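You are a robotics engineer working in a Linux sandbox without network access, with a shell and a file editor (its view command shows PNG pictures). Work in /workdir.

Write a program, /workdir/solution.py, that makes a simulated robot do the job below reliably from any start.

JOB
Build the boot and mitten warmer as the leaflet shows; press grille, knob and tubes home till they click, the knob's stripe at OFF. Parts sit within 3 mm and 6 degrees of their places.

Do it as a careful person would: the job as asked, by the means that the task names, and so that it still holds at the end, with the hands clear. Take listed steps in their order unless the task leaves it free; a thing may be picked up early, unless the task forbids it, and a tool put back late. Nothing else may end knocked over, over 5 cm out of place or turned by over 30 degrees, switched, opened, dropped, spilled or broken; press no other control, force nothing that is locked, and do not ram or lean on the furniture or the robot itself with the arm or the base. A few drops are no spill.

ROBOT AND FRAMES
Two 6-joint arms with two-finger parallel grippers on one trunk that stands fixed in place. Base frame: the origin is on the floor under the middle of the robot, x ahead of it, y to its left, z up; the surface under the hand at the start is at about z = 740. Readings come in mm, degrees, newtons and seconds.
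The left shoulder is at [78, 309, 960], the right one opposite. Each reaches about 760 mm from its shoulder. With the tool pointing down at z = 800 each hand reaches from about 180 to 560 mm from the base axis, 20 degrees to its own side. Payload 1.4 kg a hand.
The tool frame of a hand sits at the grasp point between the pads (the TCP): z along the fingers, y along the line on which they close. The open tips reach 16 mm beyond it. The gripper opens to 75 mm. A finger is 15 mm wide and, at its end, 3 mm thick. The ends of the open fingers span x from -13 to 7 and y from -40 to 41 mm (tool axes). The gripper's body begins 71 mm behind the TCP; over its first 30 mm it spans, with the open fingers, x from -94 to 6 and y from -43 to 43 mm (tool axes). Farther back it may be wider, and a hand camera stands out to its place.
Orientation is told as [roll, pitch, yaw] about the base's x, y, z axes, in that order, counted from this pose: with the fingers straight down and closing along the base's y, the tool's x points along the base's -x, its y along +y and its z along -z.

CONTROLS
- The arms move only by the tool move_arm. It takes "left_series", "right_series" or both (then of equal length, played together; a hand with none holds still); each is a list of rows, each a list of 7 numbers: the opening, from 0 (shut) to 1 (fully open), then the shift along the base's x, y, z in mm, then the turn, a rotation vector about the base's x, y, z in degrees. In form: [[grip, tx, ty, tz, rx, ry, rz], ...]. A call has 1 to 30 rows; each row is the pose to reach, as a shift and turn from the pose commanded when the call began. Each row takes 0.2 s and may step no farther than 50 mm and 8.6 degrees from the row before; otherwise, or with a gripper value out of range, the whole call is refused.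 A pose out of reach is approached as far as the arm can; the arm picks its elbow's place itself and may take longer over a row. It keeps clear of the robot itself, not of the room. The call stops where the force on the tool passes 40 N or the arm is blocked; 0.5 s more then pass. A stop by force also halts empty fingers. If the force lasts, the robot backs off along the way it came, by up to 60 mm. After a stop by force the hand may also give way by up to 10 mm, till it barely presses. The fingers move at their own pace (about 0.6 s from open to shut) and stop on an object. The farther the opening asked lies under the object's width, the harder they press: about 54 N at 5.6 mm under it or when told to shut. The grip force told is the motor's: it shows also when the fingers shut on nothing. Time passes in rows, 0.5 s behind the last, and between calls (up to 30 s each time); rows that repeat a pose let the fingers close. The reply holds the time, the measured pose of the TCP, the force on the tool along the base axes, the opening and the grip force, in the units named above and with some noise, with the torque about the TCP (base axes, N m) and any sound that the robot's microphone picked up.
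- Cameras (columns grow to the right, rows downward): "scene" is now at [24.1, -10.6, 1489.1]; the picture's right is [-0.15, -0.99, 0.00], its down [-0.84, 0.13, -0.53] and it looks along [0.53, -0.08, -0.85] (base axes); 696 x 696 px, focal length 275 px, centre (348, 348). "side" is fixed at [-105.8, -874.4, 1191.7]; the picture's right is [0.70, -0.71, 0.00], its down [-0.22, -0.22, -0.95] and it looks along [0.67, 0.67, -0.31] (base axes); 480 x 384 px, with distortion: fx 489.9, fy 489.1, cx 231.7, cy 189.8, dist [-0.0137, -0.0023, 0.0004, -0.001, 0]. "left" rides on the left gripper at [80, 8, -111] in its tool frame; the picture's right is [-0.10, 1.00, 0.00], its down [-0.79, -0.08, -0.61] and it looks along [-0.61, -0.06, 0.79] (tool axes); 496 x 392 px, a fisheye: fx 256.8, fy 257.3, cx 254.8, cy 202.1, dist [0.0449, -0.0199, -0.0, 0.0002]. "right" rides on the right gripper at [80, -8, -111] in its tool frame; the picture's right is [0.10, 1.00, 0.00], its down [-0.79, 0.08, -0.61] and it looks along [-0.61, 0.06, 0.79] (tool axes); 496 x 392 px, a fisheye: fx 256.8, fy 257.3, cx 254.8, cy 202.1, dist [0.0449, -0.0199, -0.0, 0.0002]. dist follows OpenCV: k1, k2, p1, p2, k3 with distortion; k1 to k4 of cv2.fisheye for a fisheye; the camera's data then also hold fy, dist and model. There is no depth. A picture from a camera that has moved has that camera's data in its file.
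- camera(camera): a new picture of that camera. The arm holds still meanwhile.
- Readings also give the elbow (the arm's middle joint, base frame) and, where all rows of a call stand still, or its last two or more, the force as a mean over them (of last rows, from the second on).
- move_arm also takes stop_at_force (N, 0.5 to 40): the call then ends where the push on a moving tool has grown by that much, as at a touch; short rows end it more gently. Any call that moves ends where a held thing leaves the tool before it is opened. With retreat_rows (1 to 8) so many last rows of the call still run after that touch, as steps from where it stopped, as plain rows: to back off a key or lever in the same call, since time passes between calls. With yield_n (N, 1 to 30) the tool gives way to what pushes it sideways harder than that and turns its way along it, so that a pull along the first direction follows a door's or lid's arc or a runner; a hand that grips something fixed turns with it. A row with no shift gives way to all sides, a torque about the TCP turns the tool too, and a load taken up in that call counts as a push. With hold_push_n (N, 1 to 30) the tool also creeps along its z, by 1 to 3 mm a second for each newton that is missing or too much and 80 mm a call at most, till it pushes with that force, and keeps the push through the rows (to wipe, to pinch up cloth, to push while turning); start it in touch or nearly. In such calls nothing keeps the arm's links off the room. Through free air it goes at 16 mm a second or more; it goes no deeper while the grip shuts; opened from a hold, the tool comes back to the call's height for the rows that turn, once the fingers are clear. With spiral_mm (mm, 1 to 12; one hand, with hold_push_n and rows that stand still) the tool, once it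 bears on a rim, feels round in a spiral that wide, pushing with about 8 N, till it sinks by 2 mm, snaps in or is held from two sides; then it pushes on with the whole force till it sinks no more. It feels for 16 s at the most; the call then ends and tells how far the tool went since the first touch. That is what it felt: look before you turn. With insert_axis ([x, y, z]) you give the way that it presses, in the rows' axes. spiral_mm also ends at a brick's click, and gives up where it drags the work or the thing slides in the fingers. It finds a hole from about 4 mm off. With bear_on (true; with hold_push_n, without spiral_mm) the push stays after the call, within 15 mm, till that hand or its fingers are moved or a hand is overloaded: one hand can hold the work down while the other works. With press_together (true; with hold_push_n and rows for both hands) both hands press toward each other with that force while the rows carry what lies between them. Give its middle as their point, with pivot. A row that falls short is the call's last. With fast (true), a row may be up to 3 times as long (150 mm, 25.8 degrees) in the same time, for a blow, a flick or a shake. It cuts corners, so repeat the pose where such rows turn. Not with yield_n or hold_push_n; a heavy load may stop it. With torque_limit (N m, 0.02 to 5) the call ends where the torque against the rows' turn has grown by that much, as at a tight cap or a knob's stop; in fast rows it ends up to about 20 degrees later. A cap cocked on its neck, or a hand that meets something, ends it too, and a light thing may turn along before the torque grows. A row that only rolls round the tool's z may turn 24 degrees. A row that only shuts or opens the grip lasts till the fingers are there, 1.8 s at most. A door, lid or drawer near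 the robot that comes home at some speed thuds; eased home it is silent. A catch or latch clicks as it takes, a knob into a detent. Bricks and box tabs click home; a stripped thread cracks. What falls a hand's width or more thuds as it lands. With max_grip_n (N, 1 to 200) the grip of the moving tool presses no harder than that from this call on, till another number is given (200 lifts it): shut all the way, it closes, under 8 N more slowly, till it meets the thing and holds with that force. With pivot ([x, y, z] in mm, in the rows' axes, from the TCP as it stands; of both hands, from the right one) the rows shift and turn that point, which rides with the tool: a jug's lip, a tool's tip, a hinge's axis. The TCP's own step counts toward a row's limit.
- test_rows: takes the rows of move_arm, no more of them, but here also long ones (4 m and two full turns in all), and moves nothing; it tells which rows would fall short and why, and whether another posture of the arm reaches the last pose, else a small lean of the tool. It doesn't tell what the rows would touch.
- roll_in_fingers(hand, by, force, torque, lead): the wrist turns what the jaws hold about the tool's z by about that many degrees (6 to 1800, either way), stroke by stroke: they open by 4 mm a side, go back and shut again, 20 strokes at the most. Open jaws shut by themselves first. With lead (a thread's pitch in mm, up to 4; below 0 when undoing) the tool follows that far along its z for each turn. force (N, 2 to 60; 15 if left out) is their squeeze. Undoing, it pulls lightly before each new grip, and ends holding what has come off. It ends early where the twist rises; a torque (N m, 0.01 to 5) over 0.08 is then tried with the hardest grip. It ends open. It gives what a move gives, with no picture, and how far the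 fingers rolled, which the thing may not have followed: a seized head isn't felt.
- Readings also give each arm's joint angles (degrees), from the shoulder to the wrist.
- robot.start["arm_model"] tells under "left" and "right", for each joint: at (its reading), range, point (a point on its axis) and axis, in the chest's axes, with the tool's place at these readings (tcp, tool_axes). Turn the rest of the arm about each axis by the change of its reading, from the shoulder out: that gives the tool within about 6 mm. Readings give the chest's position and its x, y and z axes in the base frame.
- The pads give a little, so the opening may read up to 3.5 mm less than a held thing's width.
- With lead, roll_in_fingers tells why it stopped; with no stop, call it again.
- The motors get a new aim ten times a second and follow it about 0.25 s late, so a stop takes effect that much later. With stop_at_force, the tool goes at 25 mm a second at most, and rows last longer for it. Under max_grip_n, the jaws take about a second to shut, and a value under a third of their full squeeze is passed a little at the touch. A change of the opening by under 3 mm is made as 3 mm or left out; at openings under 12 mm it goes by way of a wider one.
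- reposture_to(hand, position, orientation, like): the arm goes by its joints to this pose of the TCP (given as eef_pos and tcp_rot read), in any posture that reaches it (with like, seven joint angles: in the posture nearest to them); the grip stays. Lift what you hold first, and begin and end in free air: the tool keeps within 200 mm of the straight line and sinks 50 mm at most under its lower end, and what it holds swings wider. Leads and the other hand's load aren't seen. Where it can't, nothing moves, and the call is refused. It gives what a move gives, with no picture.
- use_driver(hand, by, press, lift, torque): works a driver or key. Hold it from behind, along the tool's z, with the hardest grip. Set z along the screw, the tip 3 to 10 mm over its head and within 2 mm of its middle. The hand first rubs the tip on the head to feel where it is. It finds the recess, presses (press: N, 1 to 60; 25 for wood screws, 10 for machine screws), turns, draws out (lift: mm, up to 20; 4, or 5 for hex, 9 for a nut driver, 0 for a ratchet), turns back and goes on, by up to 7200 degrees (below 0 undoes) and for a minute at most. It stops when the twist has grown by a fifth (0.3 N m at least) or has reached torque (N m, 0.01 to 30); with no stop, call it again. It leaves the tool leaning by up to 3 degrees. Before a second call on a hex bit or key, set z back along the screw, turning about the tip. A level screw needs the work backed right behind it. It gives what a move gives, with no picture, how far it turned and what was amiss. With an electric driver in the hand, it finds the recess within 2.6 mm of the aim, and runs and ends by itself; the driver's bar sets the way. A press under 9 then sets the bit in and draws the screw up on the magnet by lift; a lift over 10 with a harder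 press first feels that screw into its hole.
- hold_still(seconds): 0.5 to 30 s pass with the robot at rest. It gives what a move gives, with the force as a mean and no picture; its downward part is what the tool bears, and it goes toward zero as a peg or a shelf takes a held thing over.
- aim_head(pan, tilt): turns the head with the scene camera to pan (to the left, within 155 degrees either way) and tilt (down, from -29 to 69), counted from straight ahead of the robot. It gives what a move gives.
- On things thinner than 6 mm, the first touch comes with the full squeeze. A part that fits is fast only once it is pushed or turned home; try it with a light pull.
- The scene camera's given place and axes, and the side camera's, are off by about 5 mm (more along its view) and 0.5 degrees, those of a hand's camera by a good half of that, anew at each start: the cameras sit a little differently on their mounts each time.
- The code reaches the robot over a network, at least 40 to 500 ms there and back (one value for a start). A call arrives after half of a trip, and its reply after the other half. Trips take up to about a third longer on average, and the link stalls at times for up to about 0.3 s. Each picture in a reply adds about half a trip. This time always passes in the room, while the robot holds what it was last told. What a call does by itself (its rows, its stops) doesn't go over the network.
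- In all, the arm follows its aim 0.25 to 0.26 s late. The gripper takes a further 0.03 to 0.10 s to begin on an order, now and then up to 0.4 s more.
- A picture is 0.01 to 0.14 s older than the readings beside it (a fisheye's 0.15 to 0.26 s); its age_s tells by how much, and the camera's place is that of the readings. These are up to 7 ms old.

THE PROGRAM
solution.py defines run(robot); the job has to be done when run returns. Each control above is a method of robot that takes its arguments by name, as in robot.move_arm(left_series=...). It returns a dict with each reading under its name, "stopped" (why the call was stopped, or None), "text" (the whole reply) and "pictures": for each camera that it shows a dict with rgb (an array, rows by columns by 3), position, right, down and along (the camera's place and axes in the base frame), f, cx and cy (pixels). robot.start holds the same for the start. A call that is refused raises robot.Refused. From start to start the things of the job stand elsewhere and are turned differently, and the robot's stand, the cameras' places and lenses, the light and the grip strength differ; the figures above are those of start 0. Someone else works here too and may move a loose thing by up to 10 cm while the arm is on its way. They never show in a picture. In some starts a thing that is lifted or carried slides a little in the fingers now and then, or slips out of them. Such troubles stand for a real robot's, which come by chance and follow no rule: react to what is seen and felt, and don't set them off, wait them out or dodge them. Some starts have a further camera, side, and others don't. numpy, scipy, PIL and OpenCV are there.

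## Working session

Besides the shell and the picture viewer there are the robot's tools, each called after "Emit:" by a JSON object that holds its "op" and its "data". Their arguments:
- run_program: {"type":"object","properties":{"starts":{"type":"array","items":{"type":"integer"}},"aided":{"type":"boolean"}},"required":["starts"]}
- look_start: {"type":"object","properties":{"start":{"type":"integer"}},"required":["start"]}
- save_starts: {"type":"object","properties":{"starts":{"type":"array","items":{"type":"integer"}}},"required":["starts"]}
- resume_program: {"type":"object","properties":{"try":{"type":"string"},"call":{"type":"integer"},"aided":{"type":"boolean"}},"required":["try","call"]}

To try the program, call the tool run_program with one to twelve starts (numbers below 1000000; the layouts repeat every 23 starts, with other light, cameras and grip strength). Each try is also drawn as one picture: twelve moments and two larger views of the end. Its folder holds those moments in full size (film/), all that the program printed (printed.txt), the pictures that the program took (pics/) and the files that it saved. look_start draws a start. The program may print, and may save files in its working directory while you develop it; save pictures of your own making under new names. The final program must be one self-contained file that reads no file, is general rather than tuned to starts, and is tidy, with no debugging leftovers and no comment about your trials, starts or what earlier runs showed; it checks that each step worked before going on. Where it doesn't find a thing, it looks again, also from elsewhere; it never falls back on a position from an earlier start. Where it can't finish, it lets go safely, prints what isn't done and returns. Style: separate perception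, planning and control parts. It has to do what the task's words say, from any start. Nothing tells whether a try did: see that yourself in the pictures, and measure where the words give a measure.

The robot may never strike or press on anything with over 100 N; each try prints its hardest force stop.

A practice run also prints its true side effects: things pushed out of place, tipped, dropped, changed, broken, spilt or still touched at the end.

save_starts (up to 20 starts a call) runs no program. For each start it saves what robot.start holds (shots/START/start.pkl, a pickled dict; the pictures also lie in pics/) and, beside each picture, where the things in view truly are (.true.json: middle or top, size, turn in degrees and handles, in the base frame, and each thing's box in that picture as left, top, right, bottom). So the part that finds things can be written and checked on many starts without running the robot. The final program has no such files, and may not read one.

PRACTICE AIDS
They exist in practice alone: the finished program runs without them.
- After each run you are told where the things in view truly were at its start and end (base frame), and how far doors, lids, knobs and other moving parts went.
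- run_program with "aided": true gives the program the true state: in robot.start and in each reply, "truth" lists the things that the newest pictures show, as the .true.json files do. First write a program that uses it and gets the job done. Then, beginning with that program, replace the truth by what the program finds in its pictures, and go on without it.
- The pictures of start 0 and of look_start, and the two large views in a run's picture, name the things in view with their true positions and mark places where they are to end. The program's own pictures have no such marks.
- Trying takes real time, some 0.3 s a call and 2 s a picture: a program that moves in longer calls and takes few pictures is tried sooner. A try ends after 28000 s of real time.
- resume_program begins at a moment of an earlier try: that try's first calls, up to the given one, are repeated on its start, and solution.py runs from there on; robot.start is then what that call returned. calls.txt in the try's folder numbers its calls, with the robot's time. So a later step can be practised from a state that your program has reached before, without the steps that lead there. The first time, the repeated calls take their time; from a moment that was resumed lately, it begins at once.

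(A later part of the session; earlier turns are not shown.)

```bash
cd /workdir; cat src/g_planning.py
```

```text
# ======================================================================================
# Planning: how to take a part, where to put it down, and the way there
# ======================================================================================

PARKED = np.array([-55, 0, 92, 78, 90, 0]) * DEG
ARM_ROOM = 25.0         # kept around an arm on its way
LOOK_RISE = 30.0        # how far over a part the hand stops to look at it
SEAT_RISE = 12.0        # how far over the rim of its seat a part stops to be looked at


def rising(tool):
    """The way up from a grasp that leads along the pads."""
    closing = tool[..., :3, 1]
    return unit(UP - closing * closing[..., 2:])


def risen(tool, by):
    return shift(by * rising(tool)) @ tool


def hand_gaps(side, tools, openings, solids, growth=0.03):
    """Clearances of the hand, whose parts count as larger the farther back they are."""
    centres, radii = hand_balls(side, openings)
    radii = radii + np.clip(-growth * centres[..., 2], 0, 3)
    return clearance(apply(tools, centres), radii, solids, 20.0)


class Grasps:
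    """The ways in which the hand fits on a kind of part: tool poses in the part's frame.

    Makeshift grasps, with the fingertips or askew, only serve to move it to a better place.
    """

    def __init__(self, kind, makeshift):
        if kind in TUBES:
            rows = [grid(np.arange(-90, 91, 6), kind.holds, 0, 0, 0)]
            skews = [0, -18, 18, -36, 36]
            more = grid(np.r_[-90:-41:12, 42:91:12], kind.holds[::2], 0, skews, [3, 6])
        else:
            spins = np.arange(0, 360, 7.5) if kind is KNOB else 0
            tilts = np.arange(-40, 61, 5) if kind is KNOB else np.r_[-40:40:5, 40:91:2.5]
            rows = [grid(tilts, kind.holds, spins, 0, 0)]
            more = grid(tilts[tilts > 30], kind.holds[-2:], spins, 0, 5)
        tilt, hold, spin, skew, short = np.concatenate(rows + [more] * makeshift, 1)
        poses = (shift(0, 0, hold) @ turn(0, skew * DEG) @ tool_pose(spin * DEG, tilt * DEG)
                 @ shift(0, 0, -PINCH[2] - short))
        widths = (kind.width + 26 * np.abs(np.sin(skew * DEG))) / np.cos(skew * DEG)
        openings = widths + 12 - short / 2
        gaps = np.min([hand_gaps(side, poses, openings, kind.solids(np.eye(4)), 0)
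                       for side in MIRROR], 0)
        costs = (4 / (gaps.clip(0) + 1) + (0.02 if kind in TUBES else 0.08) * (hold - hold.min())
                 + (short > 0) * (5 + short / 2 + np.abs(skew) / 6))
        flips = turn(0, [0, np.pi] if kind in TUBES else [0])
        self.kind, self.poses = kind, (flips[:, None] @ poses[gaps > 2]).reshape(-1, 4, 4)
        self.openings, self.costs, self.sure = (np.tile(values[gaps > 2], len(flips))
                                                for values in (openings, costs, short == 0))


@dataclass(eq=False)
class Stop:
    """A pose at which a part rests, and what it costs to have a hand on it there."""
    pose: np.ndarray
    seat: Seat = None
    costs: np.ndarray = None        # by hand and grasp
    frames: np.ndarray = None       # the best of the poses that look the same, by hand and grasp
    checked: bool = False           # against the things around it


@dataclass
class Move:
    """One hand takes a part, seen as lying at `start`, to `goal`."""
    part: Thing
    cost: float
    side: str
    grasp: np.ndarray               # the tool's pose in the part's frame
    opening: float                  # the least with which the fingers pass the part
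    sure: bool
    start: np.ndarray
    goal: np.ndarray
    seat: Seat


class GraspPlanner:
    RELAY_COST = 2.5
    HIGH_COST = 14.0

    def __init__(self, world, calibration):
        self.world, self.calibration = world, calibration
        self.grasps = cache(Grasps)
        self.failures = []          # tool poses at which something went wrong

    @staticmethod
    def alike(kind):
        """The turns of a part that leave it looking the same."""
        return turn(2, np.arange(0, 1 if kind is KNOB else 360, 7.5) * DEG)

    # ---- one hand on one part ----

    def obstacles(self, part):
        return [TABLE] + self.world.solids([part])

    def rate(self, side, tools, openings, sure, seat, solids):
        """The cost of having the hand at each of some poses on a part; inf where it cannot.

        With a makeshift grasp the hand may roll farther, and may brush against things.
        With no solids given, only the table is minded, and that roughly.
        """
        costs = np.full(len(tools), np.inf)
        rise = seat.depth + SEAT_RISE if seat else LOOK_RISE
        lean, roll = (np.pi - lean_of(tools)) / DEG, np.abs(tools[:, 2, 1])
        k = np.flatnonzero((lean < 78) & (roll < np.where(sure, 0.52, 0.75)))
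        k = k[joint_margin(solve_joints(side, tools[k])) > -8]
        q, raised = (self.calibration.joints(side, risen(tools[k], by)) for by in (0, rise))
        margin = np.minimum(joint_margin(q), joint_margin(raised))
        stretch = (48 - np.minimum(q, raised)[:, 2] / DEG).clip(0) / 10
        k, q, margin, stretch = (values[margin > 1] for values in (k, q, margin, stretch))
        openings, slack = (np.broadcast_to(values, len(tools))[k]
                           for values in (openings, np.where(sure, 0, 3)))
        lowest = apply(tools[k], [(7, 0, 16), (-7, 0, 16), (95, 0, -112)])[..., 2].min(1)
        gaps = np.minimum(lowest - TABLE_HEIGHT - (openings / 2 + 3) * roll[k], 20)
        if solids and len(k):
            gaps = clearance(*self.calibration.link_balls(side, q), solids + TRUNK) - 10
            for height in (seat.recess if seat else 0, rise):
                free = gaps + slack > 1.5
                gaps[free] = np.minimum(gaps[free], hand_gaps(
                    side, risen(tools[k[free]], height), openings[free], solids + BODY_ROOM))
        leaning = ((lean[k] - 10) / 45) ** 2 * (1.0 if seat else 0.3)
        if seat:
            leaning += ((lean[k] - 54).clip(0) / 8) ** 2
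        if seat and seat.on:        # seen from straight above, a nozzle hides its tube
            sight = tools[k, 2, :3] @ unit(origin(nominal_camera(side)) - PINCH)
            leaning += 3 * np.exp(-(np.arccos(sight.clip(-1, 1)) / (22 * DEG)) ** 2)
        tightness = np.where(gaps > 1.5, 10 / gaps.clip(1), 10 - 2 * gaps)
        strain = 4 / margin + stretch ** 2 + 4 * roll[k] ** 2
        costs[k] = np.where(gaps + slack > 1.5, tightness + strain + leaning, np.inf)
        for failure in self.failures if len(k) else ():
            apart = difference(failure, tools[k]) / np.repeat([25, 15 * DEG], 3)
            costs[k] += 4 * np.exp(-0.5 * (apart ** 2).sum(1))
        return costs

    def assess(self, grasps, stop, solids):
        frames = stop.pose @ self.alike(grasps.kind)
        tools = (frames[:, None] @ grasps.poses).reshape(-1, 4, 4)
        openings, sure = np.tile(grasps.openings, len(frames)), np.tile(grasps.sure, len(frames))
        costs = np.array([self.rate(side, tools, openings, sure, stop.seat, solids)
                          for side in MIRROR])
        if solids and not stop.seat:
            k = np.flatnonzero(np.isfinite(costs).any(0))
            eyes = origin(risen(tools[k], LOOK_RISE) @ nominal_camera("left"))
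            hidden = np.any([solid.hides(origin(stop.pose), eyes, 0) for solid in solids], 0)
            costs[:, k] += 3 * hidden
        costs = costs.reshape(2, len(frames), -1)
        stop.costs, stop.frames = costs.min(1) + grasps.costs / 2, frames[costs.argmin(1)]
        stop.checked = solids is not None
        if stop.seat:
            stop.costs[:, ~grasps.sure] = np.inf
        return stop

    def widest_opening(self, side, part, tool, least):
        """An opening that leaves the fingers more room around a part, if its neighbours allow."""
        openings = np.minimum(least + np.array([0, 3, 6, 9]), FULL_OPENING)
        gaps = hand_gaps(side, tool, openings, self.obstacles(part))
        return openings[gaps >= min(gaps[0] - 0.5, 4)].max()

    def place_for(self, side, part, grasp, stops):
        """The best pose for a part, held as it is, at one of some stops; or None."""
        solids, best = self.obstacles(part), (np.inf, None)
        for stop in stops:
            frames = stop.pose @ self.alike(part.shape)
            costs = self.rate(side, frames @ grasp, part.shape.width + 9, False, stop.seat, solids)
            best = min(best, (costs.min(), frames[costs.argmin()]), key=lambda option: option[0])
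        return best[1]

    # ---- sequences of moves ----

    def relay_stops(self, part, as_it_leans=False):
        """Free places on the table where a part can be put down and taken anew."""
        kind = part.shape
        lying = kind in TUBES or lean_of(part.pose) > 40 * DEG
        reach = kind.length / 2 if lying else kind.radius
        spots = self.world.spots(np.array([[280, -500], [640, 500]]), 20, reach + 45)
        spots[:, 2] = TABLE_HEIGHT + 8
        x, y = spots[:, :2].T
        room = clearance(spots[:, None], reach, self.world.solids([part]), 70.0)
        chosen = []
        for k in np.argsort(-room + 0.05 * np.hypot(x - 400, y)):
            if room[k] > 18 and all(np.linalg.norm(spots[k] - spots[j]) > 95 for j in chosen):
                chosen.append(k)
        stances = []
        if kind not in TUBES:
            spins = np.arange(0, 360 if kind is KNOB else 1, 45)
            stances += list(kind.standing() @ turn(2, spins * DEG))
        if lying and kind.length > 2 * kind.radius:
            stances += list(kind.lying(np.arange(0, 360, 30) * DEG))
        if as_it_leans:
            lowest = apply(part.pose, np.concatenate(kind.hulls))[:, 2].min()
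            landed = shift(*-origin(part.pose)[:2], TABLE_HEIGHT - lowest) @ part.pose
            stances = turn(2, np.arange(0, 360, 30) * DEG) @ landed
        return [Stop(shift(x[k], y[k], 0) @ stance) for k in chosen[:14] for stance in stances]

    def seat_stops(self, grasps, seats, solids):
        """Stops at some seats; one that would hamper the filling of another costs more."""
        def ease(stop):
            costs = np.sort(stop.costs.min(0)[grasps.sure].clip(0, 20))
            return costs[:len(costs) // 2].mean()

        stops = [self.assess(grasps, Stop(self.world.goal(seat), seat), solids) for seat in seats]
        harms = [sum(ease(self.assess(grasps, Stop(other.pose, other.seat),
                                      solids + grasps.kind.solids(stop.pose))) - ease(other)
                     for other in stops if other is not stop) for stop in stops]
        for stop, harm in zip(stops, harms):
            stop.costs += 1.5 * (harm - min(harms))
        return stops

    def cheapest_chain(self, first, relays, ends):
        """The cheapest list of stops from the first to an end, over two relays at most."""
        def step(a, b):
            return (a.costs + b.costs).min()

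        chains = [(0.0, [first])]
        best = (np.inf, None)
        for _ in range(3):
            for (cost, chain), end in itertools.product(chains, ends):
                best = min(best, (cost + step(chain[-1], end), chain + [end]), key=lambda c: c[0])
            chains = [min(((cost + step(chain[-1], relay) + self.RELAY_COST, chain + [relay])
                           for cost, chain in chains), key=lambda c: c[0], default=(np.inf, None))
                      for relay in relays]
            chains = sorted((c for c in chains if c[0] < best[0]), key=lambda c: c[0])[:40]
        return best

    def chain_move(self, part, seats, grasps):
        """The first move of the best way into one of some seats, or, with none, to a free place."""
        solids = self.obstacles(part)
        first = self.assess(grasps, Stop(part.pose), solids)
        if not np.isfinite(first.costs).any():
            return None
        ends = self.seat_stops(grasps, seats, solids)
        cost, chain = self.cheapest_chain(first, [], ends)
        least = first.costs.min() + min((end.costs.min() for end in ends), default=0)
        if cost > least + self.RELAY_COST + 3:
            places = [self.assess(grasps, stop, None) for stop in self.relay_stops(part)
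                      if seats or np.linalg.norm(origin(stop.pose) - origin(part.pose)) > 100]
            relays, ends = (places, ends) if seats else ([], places)
            while True:
                cost, chain = self.cheapest_chain(first, relays, ends)
                unchecked = [stop for stop in chain or () if not stop.checked]
                if not unchecked:
                    break
                self.assess(grasps, unchecked[0], solids)
        return chain and self.move_between(part, cost, grasps, first, chain[1])

    @staticmethod
    def move_between(part, cost, grasps, first, second):
        hand, k = np.unravel_index((first.costs + second.costs).argmin(), first.costs.shape)
        return Move(part, cost, list(MIRROR)[hand], grasps.poses[k], grasps.openings[k],
                    grasps.sure[k], first.frames[hand, k], second.frames[hand, k], second.seat)

    def next_move(self, parts, seats):
        """The best first move that gets one of some parts nearer to a seat; or None."""
        moves = []
        for makeshift in (False, True):
            if all(move.cost > self.HIGH_COST for move in moves):
                grasps = self.grasps(parts[0].shape, makeshift)
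                moves += filter(None, (self.chain_move(part, seats, grasps) for part in parts))
        return min(moves, key=lambda move: move.cost, default=None)

    def clearing_move(self, part):
        """A move that takes the nearest loose neighbour, if it can be had, away from a part."""
        centres, radii = part.shape.balls()

        def gap(other):
            return clearance(apply(part.pose, centres), radii, other.solids(), 99.0)

        others = [other for other in self.world.loose()
                  if other is not part and other.pose is not None and gap(other) < 70]
        moves = (self.next_move([other], []) for other in sorted(others, key=gap))
        return next(filter(None, moves), None)

    def righting_move(self, part):
        """A grasp on a part in its seat, with which to press or turn it; None if there is none."""
        grasps, goal = self.grasps(part.shape, False), self.world.goal(part.seat)
        first, second = (self.assess(grasps, Stop(pose, part.seat), self.obstacles(part))
                         for pose in (spun_like(goal, part.pose), goal))
        cost = (first.costs + second.costs).min()
        return self.move_between(part, cost, grasps, first, second) if np.isfinite(cost) else None


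class PathPlanner:
    def __init__(self, world, calibration):
        self.world, self.calibration = world, calibration
        self.random = np.random.default_rng(0)

    # ---- ways through the air ----

    def arm_gaps(self, side, q, opening, load):
        """Clearances of a whole arm in several postures; the load is a part and its grasp."""
        centres, radii = hand_balls(side, opening)
        solids = [TABLE] + TRUNK + self.world.solids([load[0]] if load else [])
        if load:
            inner, sizes = load[0].shape.balls()
            centres, radii = np.r_[centres, apply(inverse(load[1]), inner)], np.r_[radii, sizes]
        hand = apply(self.calibration.tool(side, q), centres)
        return np.minimum(clearance(hand, radii, solids + BODY_ROOM, 70.0),
                          clearance(*self.calibration.link_balls(side, q), solids, 70.0))

    @staticmethod
    def travel_of(q0, q1):
        """Roughly how far, in mm, the hand gets between postures."""
        return np.linalg.norm((q1 - q0) * [550, 450, 400, 280, 220, 130], axis=-1)

    def postures_along(self, q0, q1):
        return np.linspace(q0, q1, int(self.travel_of(q0, q1) / 10) + 2)

    def escape(self, side, q, opening, load):
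        """Postures along the straight way that best takes the hand from a tight place."""
        tool = self.calibration.tool(side, q)
        back = -tool[:3, 2]
        ways = unit([rising(tool), rising(tool) + back, back, back * [1, 1, 0.2], UP])
        lengths = np.arange(0, 121, 8)
        postures = self.calibration.joints(side, shift(ways[:, None] * lengths[:, None]) @ tool)
        gaps, margins = self.arm_gaps(side, postures, opening, load), joint_margin(postures)
        fine = margins > min(margins[0, 0] - 0.1, 1)
        fine &= gaps > np.maximum.accumulate(gaps, 1) - 1.5
        merits = np.where(np.logical_and.accumulate(fine, 1),
                          np.minimum(gaps, ARM_ROOM) - 0.05 * lengths, -np.inf)
        way, last = np.unravel_index(merits.argmax(), merits.shape)
        return [q] + list(postures[way, 1:last + 1])

    def route(self, side, start, goal, opening, load=None):
        """Postures along a free way between two, and the clearance at each; or None."""
        out, back = (self.escape(side, q, opening, load) for q in (start, goal))
        ends = np.array([out[-1], back[-1]])
        end_gaps = self.arm_gaps(side, ends, opening, load)

        def is_free(room, q0, q1):
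            q = self.postures_along(q0, q1)
            needed = (end_gaps - 1.5 + 0.12 * self.travel_of(q[:, None], ends)).min(1)
            return (self.arm_gaps(side, q, opening, load) > np.minimum(needed, room)).all()

        for room in ARM_ROOM / np.array([1, 2, 4]):
            direct = is_free(room, *ends)
            corners = list(ends) if direct else self.explore(*ends, partial(is_free, room))
            if corners:
                corners = out[:-1] + corners + back[-2::-1]
                q = np.concatenate(list(map(self.postures_along, corners, corners[1:])))
                return q, self.arm_gaps(side, q, opening, load)
        return None

    def explore(self, start, goal, is_free):
        """Grows random trees from both postures until they meet; returns the way's corners."""
        trees = [[[start]], [[goal]]]
        for attempt in range(300):
            mine, other = trees[attempt % 2], trees[1 - attempt % 2]
            aim = mine[0][0] + self.random.uniform(0, 0.6) * (other[0][0] - mine[0][0])
            aim = aim + self.random.normal([0, -22, 3, 10, 0, 0], [15, 15, 18, 18, 15, 20]) * DEG
            aim = np.clip(aim, JOINT_LOW + 5 * DEG, JOINT_HIGH - 5 * DEG)
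            branch = min(mine, key=lambda way: self.travel_of(way[-1], aim))
            share = min(1, self.random.uniform(40, 250) / self.travel_of(branch[-1], aim))
            new = branch[-1] + share * (aim - branch[-1])
            if is_free(branch[-1], new):
                mine.append(branch + [new])
                meeting = min(other, key=lambda way: self.travel_of(way[-1], new))
                if is_free(new, meeting[-1]):
                    way = mine[-1] + meeting[::-1]
                    return self.shortened(way[::-1] if attempt % 2 else way, is_free)
        return None

    @staticmethod
    def shortened(way, is_free):
        corners, k = [way[0]], 0
        while k < len(way) - 1:
            k = next(j for j in range(len(way) - 1, k, -1) if j == k + 1 or is_free(way[k], way[j]))
            corners.append(way[k])
        return corners

    # ---- places to look from ----

    def viewpoints(self, side, target, distances, room, off_axis=14):
        """Free postures from which the hand's camera has a point in the open half of its view."""
        heading, tilt, roll, distance = grid(np.arange(-140, 141, 20), np.arange(-38, 63, 11),
                                             [-25, 0, 25], distances)
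        sight = nominal_camera(side) @ turn(0, off_axis * DEG) @ shift(0, 0, distance)
        tools = turn(2, heading * DEG) @ turn(0, roll * DEG) @ tool_pose(0, tilt * DEG)
        tools = shift(target - origin(tools @ sight)) @ tools
        q = self.calibration.joints(side, tools)
        q = q[joint_margin(q) > 5]
        return q[self.arm_gaps(side, q, FULL_OPENING, None) > room] if len(q) else q

    def viewpoint(self, side, thing, near, unlike=()):
        """A posture, near a given one, with a clear and steep view of a thing; or None.

        It keeps away from the postures in `unlike`, and the hand stays over all loose parts.
        """
        target = origin(thing.pose)
        q = self.viewpoints(side, target, (220, 260, 310), 45)
        q = q[origin(self.calibration.tool(side, q))[:, 2] > TABLE_HEIGHT + 110] if len(q) else q
        if not len(q):
            return None
        eyes = origin(self.calibration.hand_camera(side, q, 0))
        costs = (0.5 * self.travel_of(q, near) + 400 * (1 - unit(eyes - target)[:, 2])
                 + np.linalg.norm(eyes - target, axis=1))
        for other in unlike:
            costs += 400 * np.exp(-(self.travel_of(q, other) / 150) ** 2)
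        points = np.concatenate([solid.corners()[::3] for solid in thing.solids()])
        solids = self.world.solids([thing])
        best = np.argsort(costs)[:40]
        hidden = [np.any([solid.hides(eye, points, -1) for solid in solids], 0).mean()
                  for eye in eyes[best]]
        return q[best[(costs[best] + 500 * np.array(hidden)).argmin()]]

    def side_view(self, side, tube, near, unlike):
        """A posture with a close view of both ends of a tube from the side; or None."""
        target = origin(tube.pose)
        q = np.concatenate([self.viewpoints(side, target, (135, 150, 165, 180, 200, 230), 16, angle)
                            for angle in (14, 27)])
        if not len(q):
            return None
        cameras = self.calibration.hand_camera(side, q, 0)
        way = origin(cameras) - target
        reach = tube.shape.length / 2 + 6
        ends = apply(inverse(cameras) @ tube.pose, [-reach * UP, reach * UP])
        off_middle = np.abs(np.arctan2(ends[..., 1], ends[..., 2]) / DEG + 20.5).max(1)
        costs = (np.linalg.norm(way, axis=1) + 100 * (1 - unit(way)[:, 2])
                 + 100 * np.abs(unit(way) @ tube.pose[:3, 2]) + 0.05 * self.travel_of(q, near)
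                 + 40 * (off_middle - 18).clip(0))
        for other in unlike:
            costs += 100 * np.exp(-(self.travel_of(q, other) / 100) ** 2)
        return q[costs.argmin()]
```

```bash
cd /workdir; cat dev/dry.py
```

```text
"""planning-only dry run on recombined layouts: python dry.py first last"""
from util import *
import core,traceback
LAY=[truth(i) for i in range(23)]
def stand(L):
    r=[t for t in L if t['name']=='nozzle rack'][0]['centre']
    return np.array([round(r[0]/50)*50,round((r[1]+20)/50)*50+300,0.])
GOOD=[L for L in LAY if any(t['name']=='tube board' for t in L) and sum('air tube' in t['name'] for t in L)==4]
def gap(s,T,placed):
    if isinstance(s,Kind): c,r=s.balls()
    else: c,r=np.stack(grid(np.linspace(-1,1,21)*s.half[0],np.linspace(-1,1,11)*s.half[1],-5),-1),0
    return clearance(apply(T,c),r,[x for s2,T2 in placed for x in s2.solids(T2)],99.) if placed else 99
def layout(seed):
    R=np.random.default_rng(seed)
    st=np.array([R.choice([450,500,550,600],p=[.15,.3,.4,.15]),R.choice([-100,-50,0,50,100]),0.])
    leaf=shift(st+[R.uniform(230,310),R.uniform(-130,130),0])@LEAFLET.stances()[R.integers(10,21)]
    for _ in range(200):
        B=GOOD[R.integers(len(GOOD))];D=shift(st-stand(B)+np.r_[R.uniform(-20,20,2),0])
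        placed=[(LEAFLET,leaf)]+[(s,D@T) for s,T in (tshape(t) for t in B if t['name'] in SH) if s in TUBES or s is TUBE_BOARD]
        placed.append((NOZZLE_RACK,shift(st+[0,-320,NOZZLE_RACK.top])@turn(2,-np.pi/2)))
        T=shift(st+[-30+np.clip(R.normal(0,45),-110,95),R.uniform(-45,45),795])@turn(2,R.uniform(0,2*np.pi) if R.random()<.6 else -np.pi/2)
        if gap(BASE,T,placed)>6: break
    placed.append((BASE,T))
    for s in (IMPELLER,GRILLE,KNOB,CARTRIDGE,CARTRIDGE,MITTEN,MITTEN,BOOT,BOOT):
        while 1:
            L=LAY[R.integers(23)];c=[t for t in L if SH.get(t['name']) is s]
            if not c: continue
            p=np.array(c[R.integers(len(c))]['centre'])+st-stand(L)+R.normal(0,18,3)
            T=shift(p[0],p[1],0)@s.standing()@turn(2,R.uniform(0,7))
            if gap(s,T,placed)>12 and p[0]>st[0]-215 and abs(p[1]-st[1])<570: break
        placed.append((s,T))
    return st,placed
class Robot:
    class Refused(Exception): pass
    start=None
class V: shows_base=True
class Eyes:
    def __init__(s,b): s.b=b
    def look(s,n): return V
    def study(s,v,p): return True
    def measure(s,v,p): return True
    def measure_held(s,*a): return None
    def measure_seated(s,v,p):
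        if p.shape is KNOB: p.pose=s.b.world.goal(p.seat)
        return True
def read(s,r): s.q=PARKED.copy();s.width=75.
def send(s,postures,opening=None):
    P=np.array(postures);Q=np.clip(drawn_in(P,JOINT_LOW[2]),JOINT_LOW,JOINT_HIGH)
    d=np.abs(difference(forward(s.side,P),forward(s.side,Q))[:,:3]).max()
    if d>3: NOTE.append(f'clipped {d:.0f}')
    s.q=s.command=Q[-1]
    if opening is not None: s.opening=opening;s.width=opening if opening else TARGET[0].shape.width
Arm.read,Arm.send=read,send;Arm.settle=lambda s:None;Arm.resync=lambda s:None
Arm.pushing=lambda s,f,p:np.zeros(6)
TARGET=[None];NOTE=[];_grip=Builder.grip
def grip(s,arm,part,sure=True): TARGET[0]=part;_grip(s,arm,part,sure)
Builder.grip=grip
def seek(s,aside): s.steer(aside,[(-s.depth,0,2)],dither=0);return True
Insertion.seek=Insertion.mount=seek
Insertion.press=lambda s:s.arm.sounds.append(('snap',s.arm.q))
core.foot_evidence=lambda v,t,p:RND.choice([-1,1])*10 if not any(x.pose is p and x.foot_odds>0 for x in B.world.parts) else 10
_route=PathPlanner.route
def route(s,side,a,b,o,load=None):
    r=_route(s,side,a,b,o,load)
    if r and r[1].min()<-2: NOTE.append(f'gap {r[1].min():.0f}@{r[1].argmin()}/{len(r[1])}{load[0].shape.name[:3] if load else ""}')
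    return r
PathPlanner.route=route
_carry=Builder.carry
def carry(s,m): LINE.append(f"{m.part.shape.name[:3]}{m.side[0].upper()}{'' if m.sure else '*'}{m.cost:.0f}{'' if m.seat else ','}");MOVES.append(m);_carry(s,m)
Builder.carry=carry
_sv=PathPlanner.side_view
def sv(s,*a):
    r=_sv(s,*a)
    if r is None: NOTE.append('no side view')
    return r
PathPlanner.side_view=sv
core.print=lambda t:NOTE.append(t[9:-1])
def dry(seed):
    global B,RND,LINE,MOVES
    RND=np.random.default_rng(seed);NOTE.clear();LINE=[];MOVES=[]
    st,placed=layout(seed);B=b=Builder(Robot());b.eyes=Eyes(b);w=b.world;b.calibrated={'left','right'}
    for s,T in placed: [x for x in [w.base]+w.fixtures+w.parts if x.shape is s and x.pose is None][0].pose=T
    w.table_edge=st[:2]+np.array([[-250,-600],[350,-600],[350,600],[-250,600.]]);b.calibration.move_base(w.base.pose)
    t=time.process_time()
    try: b.build();b.finish()
    except Exception: NOTE.append(traceback.format_exc())
    import collections
    N=[k if n==1 else f'{k} x{n}' for k,n in collections.Counter(NOTE).items()]
    print(seed,'FAIL '+str(b.undone()[0]) if b.undone() else 'ok',f"base {origin(w.base.pose)[:2].round()} {heading_of(w.base.pose)/DEG:.0f} moves {len(LINE)} cpu {time.process_time()-t:.0f}",' '.join(l for l,m in zip(LINE,MOVES) if m.cost>14 or not m.sure),N or '',flush=True)
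if __name__=='__main__':
    for seed in (range(int(sys.argv[1]),int(sys.argv[2])) if sys.argv[1]!='-' else map(int,sys.argv[2:])): dry(seed)
```

```bash
cd /workdir; cat src/c_kit.py
```

```text
# ======================================================================================
# Model of the kit
# ======================================================================================

TABLE_HEIGHT = 740.0
TABLE = Solid(shift(700, 0, TABLE_HEIGHT - 100), (900, 1200, 100))
WORK_AREA = np.array([[180.0, -760.0], [1000.0, 760.0]])      # where things are looked for


class Shape:
    """A body made of convex pieces, each given by points whose hull it is."""

    def __init__(self, colour, hulls, seeds):
        self.colour, self.hulls = colour, hulls
        self.seeds = np.stack(grid([-seeds, 0, seeds], [-seeds, 0, seeds], 0), -1)

    def outwards(self, points, directions, eye):
        return unit(np.cross(points - eye, directions))

    def core(self, pose, outline):
        """Points that are seen well within the outline."""
        return (outline[::2] + origin(pose)) / 2

    def contours(self, pose, eye):
        """Like the outline, with any edges that show within it."""
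        return self.outline(pose, eye)

    def outline(self, pose, eye, count=120):
        """Points on the outline as an eye sees it, and its direction there, anticlockwise."""
        along = unit(origin(pose) - eye)
        across = unit(np.cross(along, [0.01, 1, 0.02]))
        axes = np.array([across, np.cross(across, along), along]).T

        def flatten(points):
            local = (points - eye) @ axes
            return local[:, :2] / np.maximum(local[:, 2:], 1)

        loops = []
        for hull in self.hulls:
            points = apply(pose, hull)
            order = cv2.convexHull(np.float32(1000 * flatten(points)), returnPoints=False)[:, 0]
            loops.append(points[np.r_[order, order[0]]])
        flats = [flatten(loop) for loop in loops]
        lengths = [np.r_[0, np.cumsum(np.linalg.norm(np.diff(f, axis=0), axis=1))] for f in flats]
        step = max(length[-1] for length in lengths) / count
        points, directions = [], []
        for loop, length in zip(loops, lengths):
            at = np.interp(np.arange(step / 2, length[-1], step), length, np.arange(len(loop)))
            k = at.astype(int)
            way = loop[k + 1] - loop[k]
            spots = loop[k] + (at - k)[:, None] * way
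            outside = np.ones(len(k), bool)
            for other, flat in zip(loops, flats):
                if other is not loop:
                    normals = unit(np.diff(flat, axis=0)[:, ::-1] * [1, -1])
                    beyond = ((flatten(spots)[:, None] - flat[:-1]) * normals).sum(-1).max(1)
                    outside &= beyond > step / 4
            points.append(spots[outside])
            directions.append(unit(way[outside]))
        return np.concatenate(points), np.concatenate(directions)


class Block(Shape):
    """A box that stands on the table, with its origin in the middle of its top."""

    def __init__(self, colour, size, clutter=0.0):
        self.half, self.clutter = np.array(size) / 2, clutter
        self.top = TABLE_HEIGHT + size[2]
        super().__init__(colour, [Solid(shift(0, 0, -self.half[2]), self.half).corners()], 20)

    def solids(self, pose):
        """The box, and a bar for the pegs or other clutter along its top."""
        box = Solid(pose @ shift(0, 0, -self.half[2]), self.half)
        bar = Solid(pose, (self.half[0] - 22, 13, self.clutter))
        return [box, bar] if self.clutter else [box]

    def stances(self):
        return shift(0, 0, self.top) @ turn(2, np.arange(0, 180, 5) * DEG)

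    def on_table(self, pose):
        return shift(*origin(pose)[:2], self.top) @ turn(2, heading_of(pose))


class Plate(Block):
    """A block that is known by the outline of its lid and of the holes (x, y, radius) in it."""

    def __init__(self, colour, size, lid, holes):
        super().__init__(colour, size)
        self.lid = lid
        corners = np.array([(1, -1, 0), (1, 1, 0), (-1, 1, 0), (-1, -1, 0)]) * self.half
        points, directions = [], []
        for a, b in zip(corners, np.roll(corners, -1, 0)):
            points.append(np.linspace(a, b, int(np.linalg.norm(b - a) / 5))[1:-1])
            directions.append(np.tile(unit(b - a), (len(points[-1]), 1)))
        self.outer_count = sum(map(len, points))
        for x, y, radius in holes:
            points.append([x, y, 0] + radius * spokes(40))
            directions.append(np.cross(spokes(40), UP))
        self.points, self.directions = np.concatenate(points), np.concatenate(directions)

    def outline(self, pose, eye, count=120):
        every = 1 if count > 100 else 4
        return apply(pose, self.points[::every]), self.directions[::every] @ pose[:3, :3].T

    def contours(self, pose, eye):
        """Where the lid's side shows, its lower edge counts; the upper one only if well apart."""
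        way = apply(inverse(pose), [eye]) - self.points
        ahead = (way * np.cross(self.directions, UP)).sum(1)
        lower = (ahead > 0) & (np.arange(len(way)) < self.outer_count)
        upper = ~lower | (self.lid * ahead > 0.05 * (way ** 2).sum(1))
        points = np.r_[self.points[upper], self.points[lower] - self.lid * UP]
        directions = np.r_[self.directions[upper], self.directions[lower]]
        return apply(pose, points), directions @ pose[:3, :3].T

    def outwards(self, points, directions, eye):
        return np.cross(directions, UP)

    def core(self, pose, outline):
        return apply(pose, np.c_[np.arange(-140, 141, 20), np.full(15, 5), np.zeros(15)])

    def stances(self):
        return shift(0, 0, self.top) @ turn(2, np.arange(0, 360, 5) * DEG)


class Tent(Shape):
    """A folded card that stands on the table, with its origin in the middle of its front."""

    def __init__(self, colour, width, height, lean):
        self.half, self.lean = np.array([0, width / 2, height / 2]), lean
        super().__init__(colour, [Solid(np.eye(4), self.half).corners()], 40)

    def solids(self, pose):
        return [Solid(pose @ shift(45, 0, 0), self.half + [52, 8, 8])]

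    def stances(self):
        return (turn(2, np.arange(-45, 46, 3) * DEG)
                @ shift(0, 0, TABLE_HEIGHT + self.half[2] * np.cos(self.lean)) @ turn(1, self.lean))


def turned_points(profile):
    """Points on rings about the z axis, one ring for each (radius, height)."""
    return np.concatenate([r * spokes(48) + z * UP for r, z in profile])


class Kind(Shape):
    """A turned part, its origin halfway up its axis.

    Each profile lists (radius, height) of a convex piece; `holds` are the heights at which
    the pads may take it, and `width` is its diameter there.
    """

    def __init__(self, name, colour, profiles, width, holds):
        self.name, self.width = name, width
        self.length = max(z for profile in profiles for _, z in profile)
        self.radius = max(r for profile in profiles for r, _ in profile)
        self.holds = np.array(holds) - self.length / 2
        self.profiles = [np.array(profile, float) - [0, self.length / 2] for profile in profiles]
        super().__init__(colour, [turned_points(profile) for profile in self.profiles], 5)

    def solids(self, pose):
        return [Solid(pose @ shift(0, 0, (p[0, 1] + p[-1, 1]) / 2),
                      (p[:, 0].max(), (p[-1, 1] - p[0, 1]) / 2)) for p in self.profiles]

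    def balls(self):
        """Centres and radii of balls that fill the part."""
        balls = []
        for profile in self.profiles:
            radius, low, high = profile[:, 0].max(), profile[0, 1], profile[-1, 1]
            r = min(radius, (high - low) / 2, 8)
            for z, a in zip(*grid(np.linspace(low + r, high - r, int((high - low) / 16) + 1),
                                  np.arange(8) * np.pi / 4)):
                balls.append(((radius - r) * np.cos(a), (radius - r) * np.sin(a), z, r))
        return np.array(balls)[:, :3], np.array(balls)[:, 3]

    def standing(self):
        return shift(0, 0, TABLE_HEIGHT + self.length / 2)

    def lying(self, headings):
        return shift(0, 0, TABLE_HEIGHT + self.radius) @ turn(2, headings) @ turn(1, np.pi / 2)

    def stances(self):
        """How the part is laid out at first, over the origin."""
        return self.standing()[None]

    def fallen_stances(self):
        return self.lying(np.arange(0, 360 if self.length > 2 * self.radius else 0, 10) * DEG)


class Tube(Kind):
    """Its ends look alike but for a small chamfer at the foot, and only the foot clicks."""

    BORE = 13.0
    SQUARE_END = ((15.7, 0), (15.7, 24))
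    FOOT = ((14.2, 0), (15.7, 3.3), (15.7, 24))

    def __init__(self, name, colour, length, holds):
        super().__init__(name, colour, [[(15.8, 0), (15.8, length)]], 31.5, holds)

    def stances(self):
        return shift(0, 0, 2) @ self.lying(np.arange(0, 180, 7.5) * DEG)

    def fallen_stances(self):
        return self.standing()[None]

    def contours(self, pose, eye):
        """The outline, the near mouth, and what shows of the far mouth through it."""
        points, directions = self.outline(pose, eye)
        eye = apply(inverse(pose), [eye])[0]
        if abs(eye[2]) < self.length / 2 + 0.25 * np.hypot(eye[0], eye[1]):
            return points, directions
        sense = np.sign(eye[2])
        near, far = (self.BORE * spokes(60) + end * self.length / 2 * UP for end in (sense, -sense))
        through = far + (eye - far) * self.length / (abs(eye[2]) + self.length / 2)
        shown = np.hypot(through[:, 0], through[:, 1]) < self.BORE - 1.5
        round_it = sense * np.cross(spokes(60), UP) @ pose[:3, :3].T
        return (np.concatenate([points, apply(pose, near), apply(pose, far[shown])]),
                np.concatenate([directions, round_it, round_it[shown]]))


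SPIGOT = [(11, 0), (12, 2), (12, 18)]
IMPELLER = Kind("impeller", "yellow", [[(21.8, 0), (21.8, 3), (18, 8)], [(6.8, 6), (6.8, 26)]],
                13, [20, 23])
GRILLE = Kind("grille", "teal", [[(22.5, 0), (24, 2), (24, 7)], [(27.7, 6.5), (27.7, 21)]],
              55, [13, 16, 18.5])
KNOB = Kind("knob", "red", [[(15.6, 0), (15.6, 17), (13.6, 19)]], 31, [11, 14, 16.5])
CARTRIDGE = Kind("cartridge", "dark", [[(11.6, 0), (12.85, 2), (12.85, 40)]], 25, [31, 34, 37])
SHORT_TUBE = Tube("short tube", "grey", 90, [45, 57, 69, 80])
LONG_TUBE = Tube("long tube", "dark", 135, [68, 84, 99, 113, 125])
MITTEN = Kind("mitten nozzle", "blue",
              [SPIGOT, [(17.2, 17.5), (17.4, 34), (14.2, 62), (12.5, 70), (9.4, 75), (4.5, 78)]],
              34, [28, 36, 44, 53])
BOOT = Kind("boot nozzle", "orange",
            [SPIGOT, [(16, 17.5), (19.7, 22), (22.3, 28), (22.9, 44), (21.1, 56), (17.2, 64),
                      (10.5, 67), (2, 68.6)]], 45, [34, 40, 46, 53])
TUBES = (SHORT_TUBE, LONG_TUBE)

WELL, SHAFT = (-95.0, -34.0), (105.0, -34.0)
CARTRIDGE_HOLES = [(-20.0, -34.0), (36.0, -34.0)]
MIDDLE_SOCKETS = [(-37.0, 38.0), (37.0, 38.0)]
OUTER_SOCKETS = [(-111.0, 38.0), (111.0, 38.0)]
BASE = Plate("white", (298, 147.8, 55), 20,
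             [(*WELL, 24.4)] + [(*hole, 13.05) for hole in CARTRIDGE_HOLES]
             + [(*hole, 15.9) for hole in MIDDLE_SOCKETS + OUTER_SOCKETS])
TUBE_BOARD = Block("pine", (250, 70, 12), clutter=14)
NOZZLE_RACK = Block("pine", (250, 70, 18))
LEAFLET = Tent("white", 420, 301, 30.5 * DEG)


@dataclass(eq=False)
class Seat:
    """The place of one part; heights count from the base's top."""
    kind: Kind
    spot: tuple
    bottom: float           # of the part when it is home
    depth: float            # how far it sinks from where it first can touch
    clicks: bool = False
    on: "Seat" = None       # the seat of the part that carries it
    recess: float = 0.0     # how far the fingertips may follow the part into the base

    def pose(self):
        """In the base's frame; the knob's stripe, its x axis, points to OFF."""
        return shift(*self.spot, self.bottom + self.kind.length / 2) @ turn(2, np.pi / 2)


def leaflet_steps():
    """The seats in the leaflet's order; those within one list may be filled in any order."""
    short = [Seat(SHORT_TUBE, spot, -20, 20, True) for spot in MIDDLE_SOCKETS]
    long = [Seat(LONG_TUBE, spot, -20, 20, True) for spot in OUTER_SOCKETS]
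    return [[Seat(IMPELLER, WELL, -20, 20, recess=14)],
            [Seat(GRILLE, WELL, -6, 6, True)],
            [Seat(KNOB, SHAFT, 1, 11, True)],
            [Seat(CARTRIDGE, spot, -20, 20) for spot in CARTRIDGE_HOLES],
            short, [Seat(MITTEN, tube.spot, 53, 17, on=tube) for tube in short],
            long, [Seat(BOOT, tube.spot, 98, 17, on=tube) for tube in long]]


@dataclass(eq=False)
class Thing:
    """One thing in the room; its pose is None while nobody knows where it is."""
    shape: Shape
    pose: np.ndarray = None
    doubt: np.ndarray = None        # the covariance of its pose, once measured from close by
    last_place: np.ndarray = None   # where it was before it was lost
    seat: Seat = None
    held: bool = False
    clicked: bool = False
    foot_odds: float = 0.0          # log odds that a tube's foot is where its pose has it

    def solids(self):
        return self.shape.solids(self.pose)

    def rest_at(self, pose, seat=None):
        self.pose, self.seat, self.doubt, self.held, self.clicked = pose, seat, None, False, False

    def weigh_ends(self, evidence):
        """Adds to the odds for a tube's foot, and turns its pose round if they go against it."""
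        self.foot_odds += evidence
        if self.foot_odds < 0:
            self.pose, self.foot_odds = self.pose @ turn(0, np.pi), -self.foot_odds

    def lose(self):
        if self.pose is not None:
            self.last_place = origin(self.pose)
        self.rest_at(None)


class World:
    """What is believed about the things on the table."""

    def __init__(self, steps):
        self.base = Thing(BASE)
        self.parts = [Thing(seat.kind) for step in steps for seat in step]
        self.fixtures = [Thing(LEAFLET), Thing(NOZZLE_RACK), Thing(TUBE_BOARD)]
        self.table_edge = None          # corners of the table top, anticlockwise

    def spots(self, area, step, inset=0.0):
        """A grid over an area (two corners) of the table, at height 0."""
        spots = np.stack(grid(*(np.arange(a, b + 1, step) for a, b in area.T), 0), -1)
        if self.table_edge is not None:
            for a, b in zip(self.table_edge, np.roll(self.table_edge, -1, 0)):
                spots = spots[(spots[:, :2] - a) @ unit([a[1] - b[1], b[0] - a[0]]) > inset]
        return spots

    def raised(self, spots):
        """The same spots, set on top of the base or the boards where these lie."""
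        spots = spots.copy()
        for thing in self.known(self.parts):
            if isinstance(thing.shape, Block):
                local = np.abs(apply(inverse(thing.pose), spots))
                spots[(local < thing.shape.half)[:, :2].all(1), 2] = thing.shape.top - TABLE_HEIGHT
        return spots

    def resting(self, tube, pose):
        """How a tube that lies near a pose must rest on table and boards, with a covariance."""
        way, along = unit(pose[:3, 2] * [1, 1, 0]), np.linspace(0, tube.length / 2, 16)[1:, None]
        rests = []
        for middle in origin(pose) * [1, 1, 0] + np.r_[[0 * UP], 8 * spokes(6)]:
            back, front = (self.raised(middle + sense * along * way)[:, 2:] for sense in (-1, 1))
            slopes = (front.T - back) / (along + along.T)
            heights = back + slopes * along
            rests.append((heights.max(), slopes.flat[heights.argmax()]))
        (height, slope), (height_spread, slope_spread) = np.mean(rests, 0), np.std(rests, 0)
        pose = aligned(pose, way + slope * UP)
        pose[2, 3] = TABLE_HEIGHT + tube.radius + height
        pitch_spread = 0.01 + 1.5 * slope_spread + 0.15 * abs(slope)
        pitching = pitch_spread * np.r_[0, 0, 0, np.cross(way, UP)]
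        doubt = variances((8, 8, 0.6 + 1.5 * height_spread), (0, 0, 4))
        return pose, doubt + np.outer(pitching, pitching)

    def over_base(self, points):
        return (np.abs(apply(inverse(self.base.pose), points)) < BASE.half)[:, :2].all(1)

    def known(self, without=()):
        return [thing for thing in [self.base] + self.fixtures + self.parts
                if thing.pose is not None and thing not in without]

    def loose(self, kind=None):
        return [part for part in self.parts
                if part.seat is None and not part.held and kind in (None, part.shape)]

    def part_in(self, seat):
        return next((part for part in self.parts if seat and part.seat is seat), None)

    def riders(self, carrier):
        return [part for part in self.parts if part.seat and part.seat.on is carrier.seat]

    def solids(self, without=()):
        solids = [solid for thing in self.known(without) for solid in thing.solids()]
        bare_shaft = not any(part.seat for part in self.parts if part.shape is KNOB)
        if self.base.pose is not None and bare_shaft:
            solids.append(Solid(self.base.pose @ shift(*SHAFT, 6), (3, 6)))
        return solids

    def place_base(self, pose):
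        """Moves the base, and with it all that is built in."""
        for part in self.parts:
            if part.seat:
                part.pose = pose @ inverse(self.base.pose) @ part.pose
        self.base.pose = pose

    def is_home(self, part):
        """Whether a part in its seat has clicked if it should, and points to OFF if it should."""
        turned = wrap(heading_of(part.pose) - heading_of(self.goal(part.seat)))
        return ((part.clicked or not part.seat.clicks)
                and (part.shape is not KNOB or abs(turned) < 3 * DEG))

    def goal(self, seat):
        """The pose that a part is to have in a seat."""
        carrier = self.part_in(seat.on)
        if carrier is None:
            return self.base.pose @ seat.pose()
        return carrier.pose @ inverse(seat.on.pose()) @ seat.pose()
```

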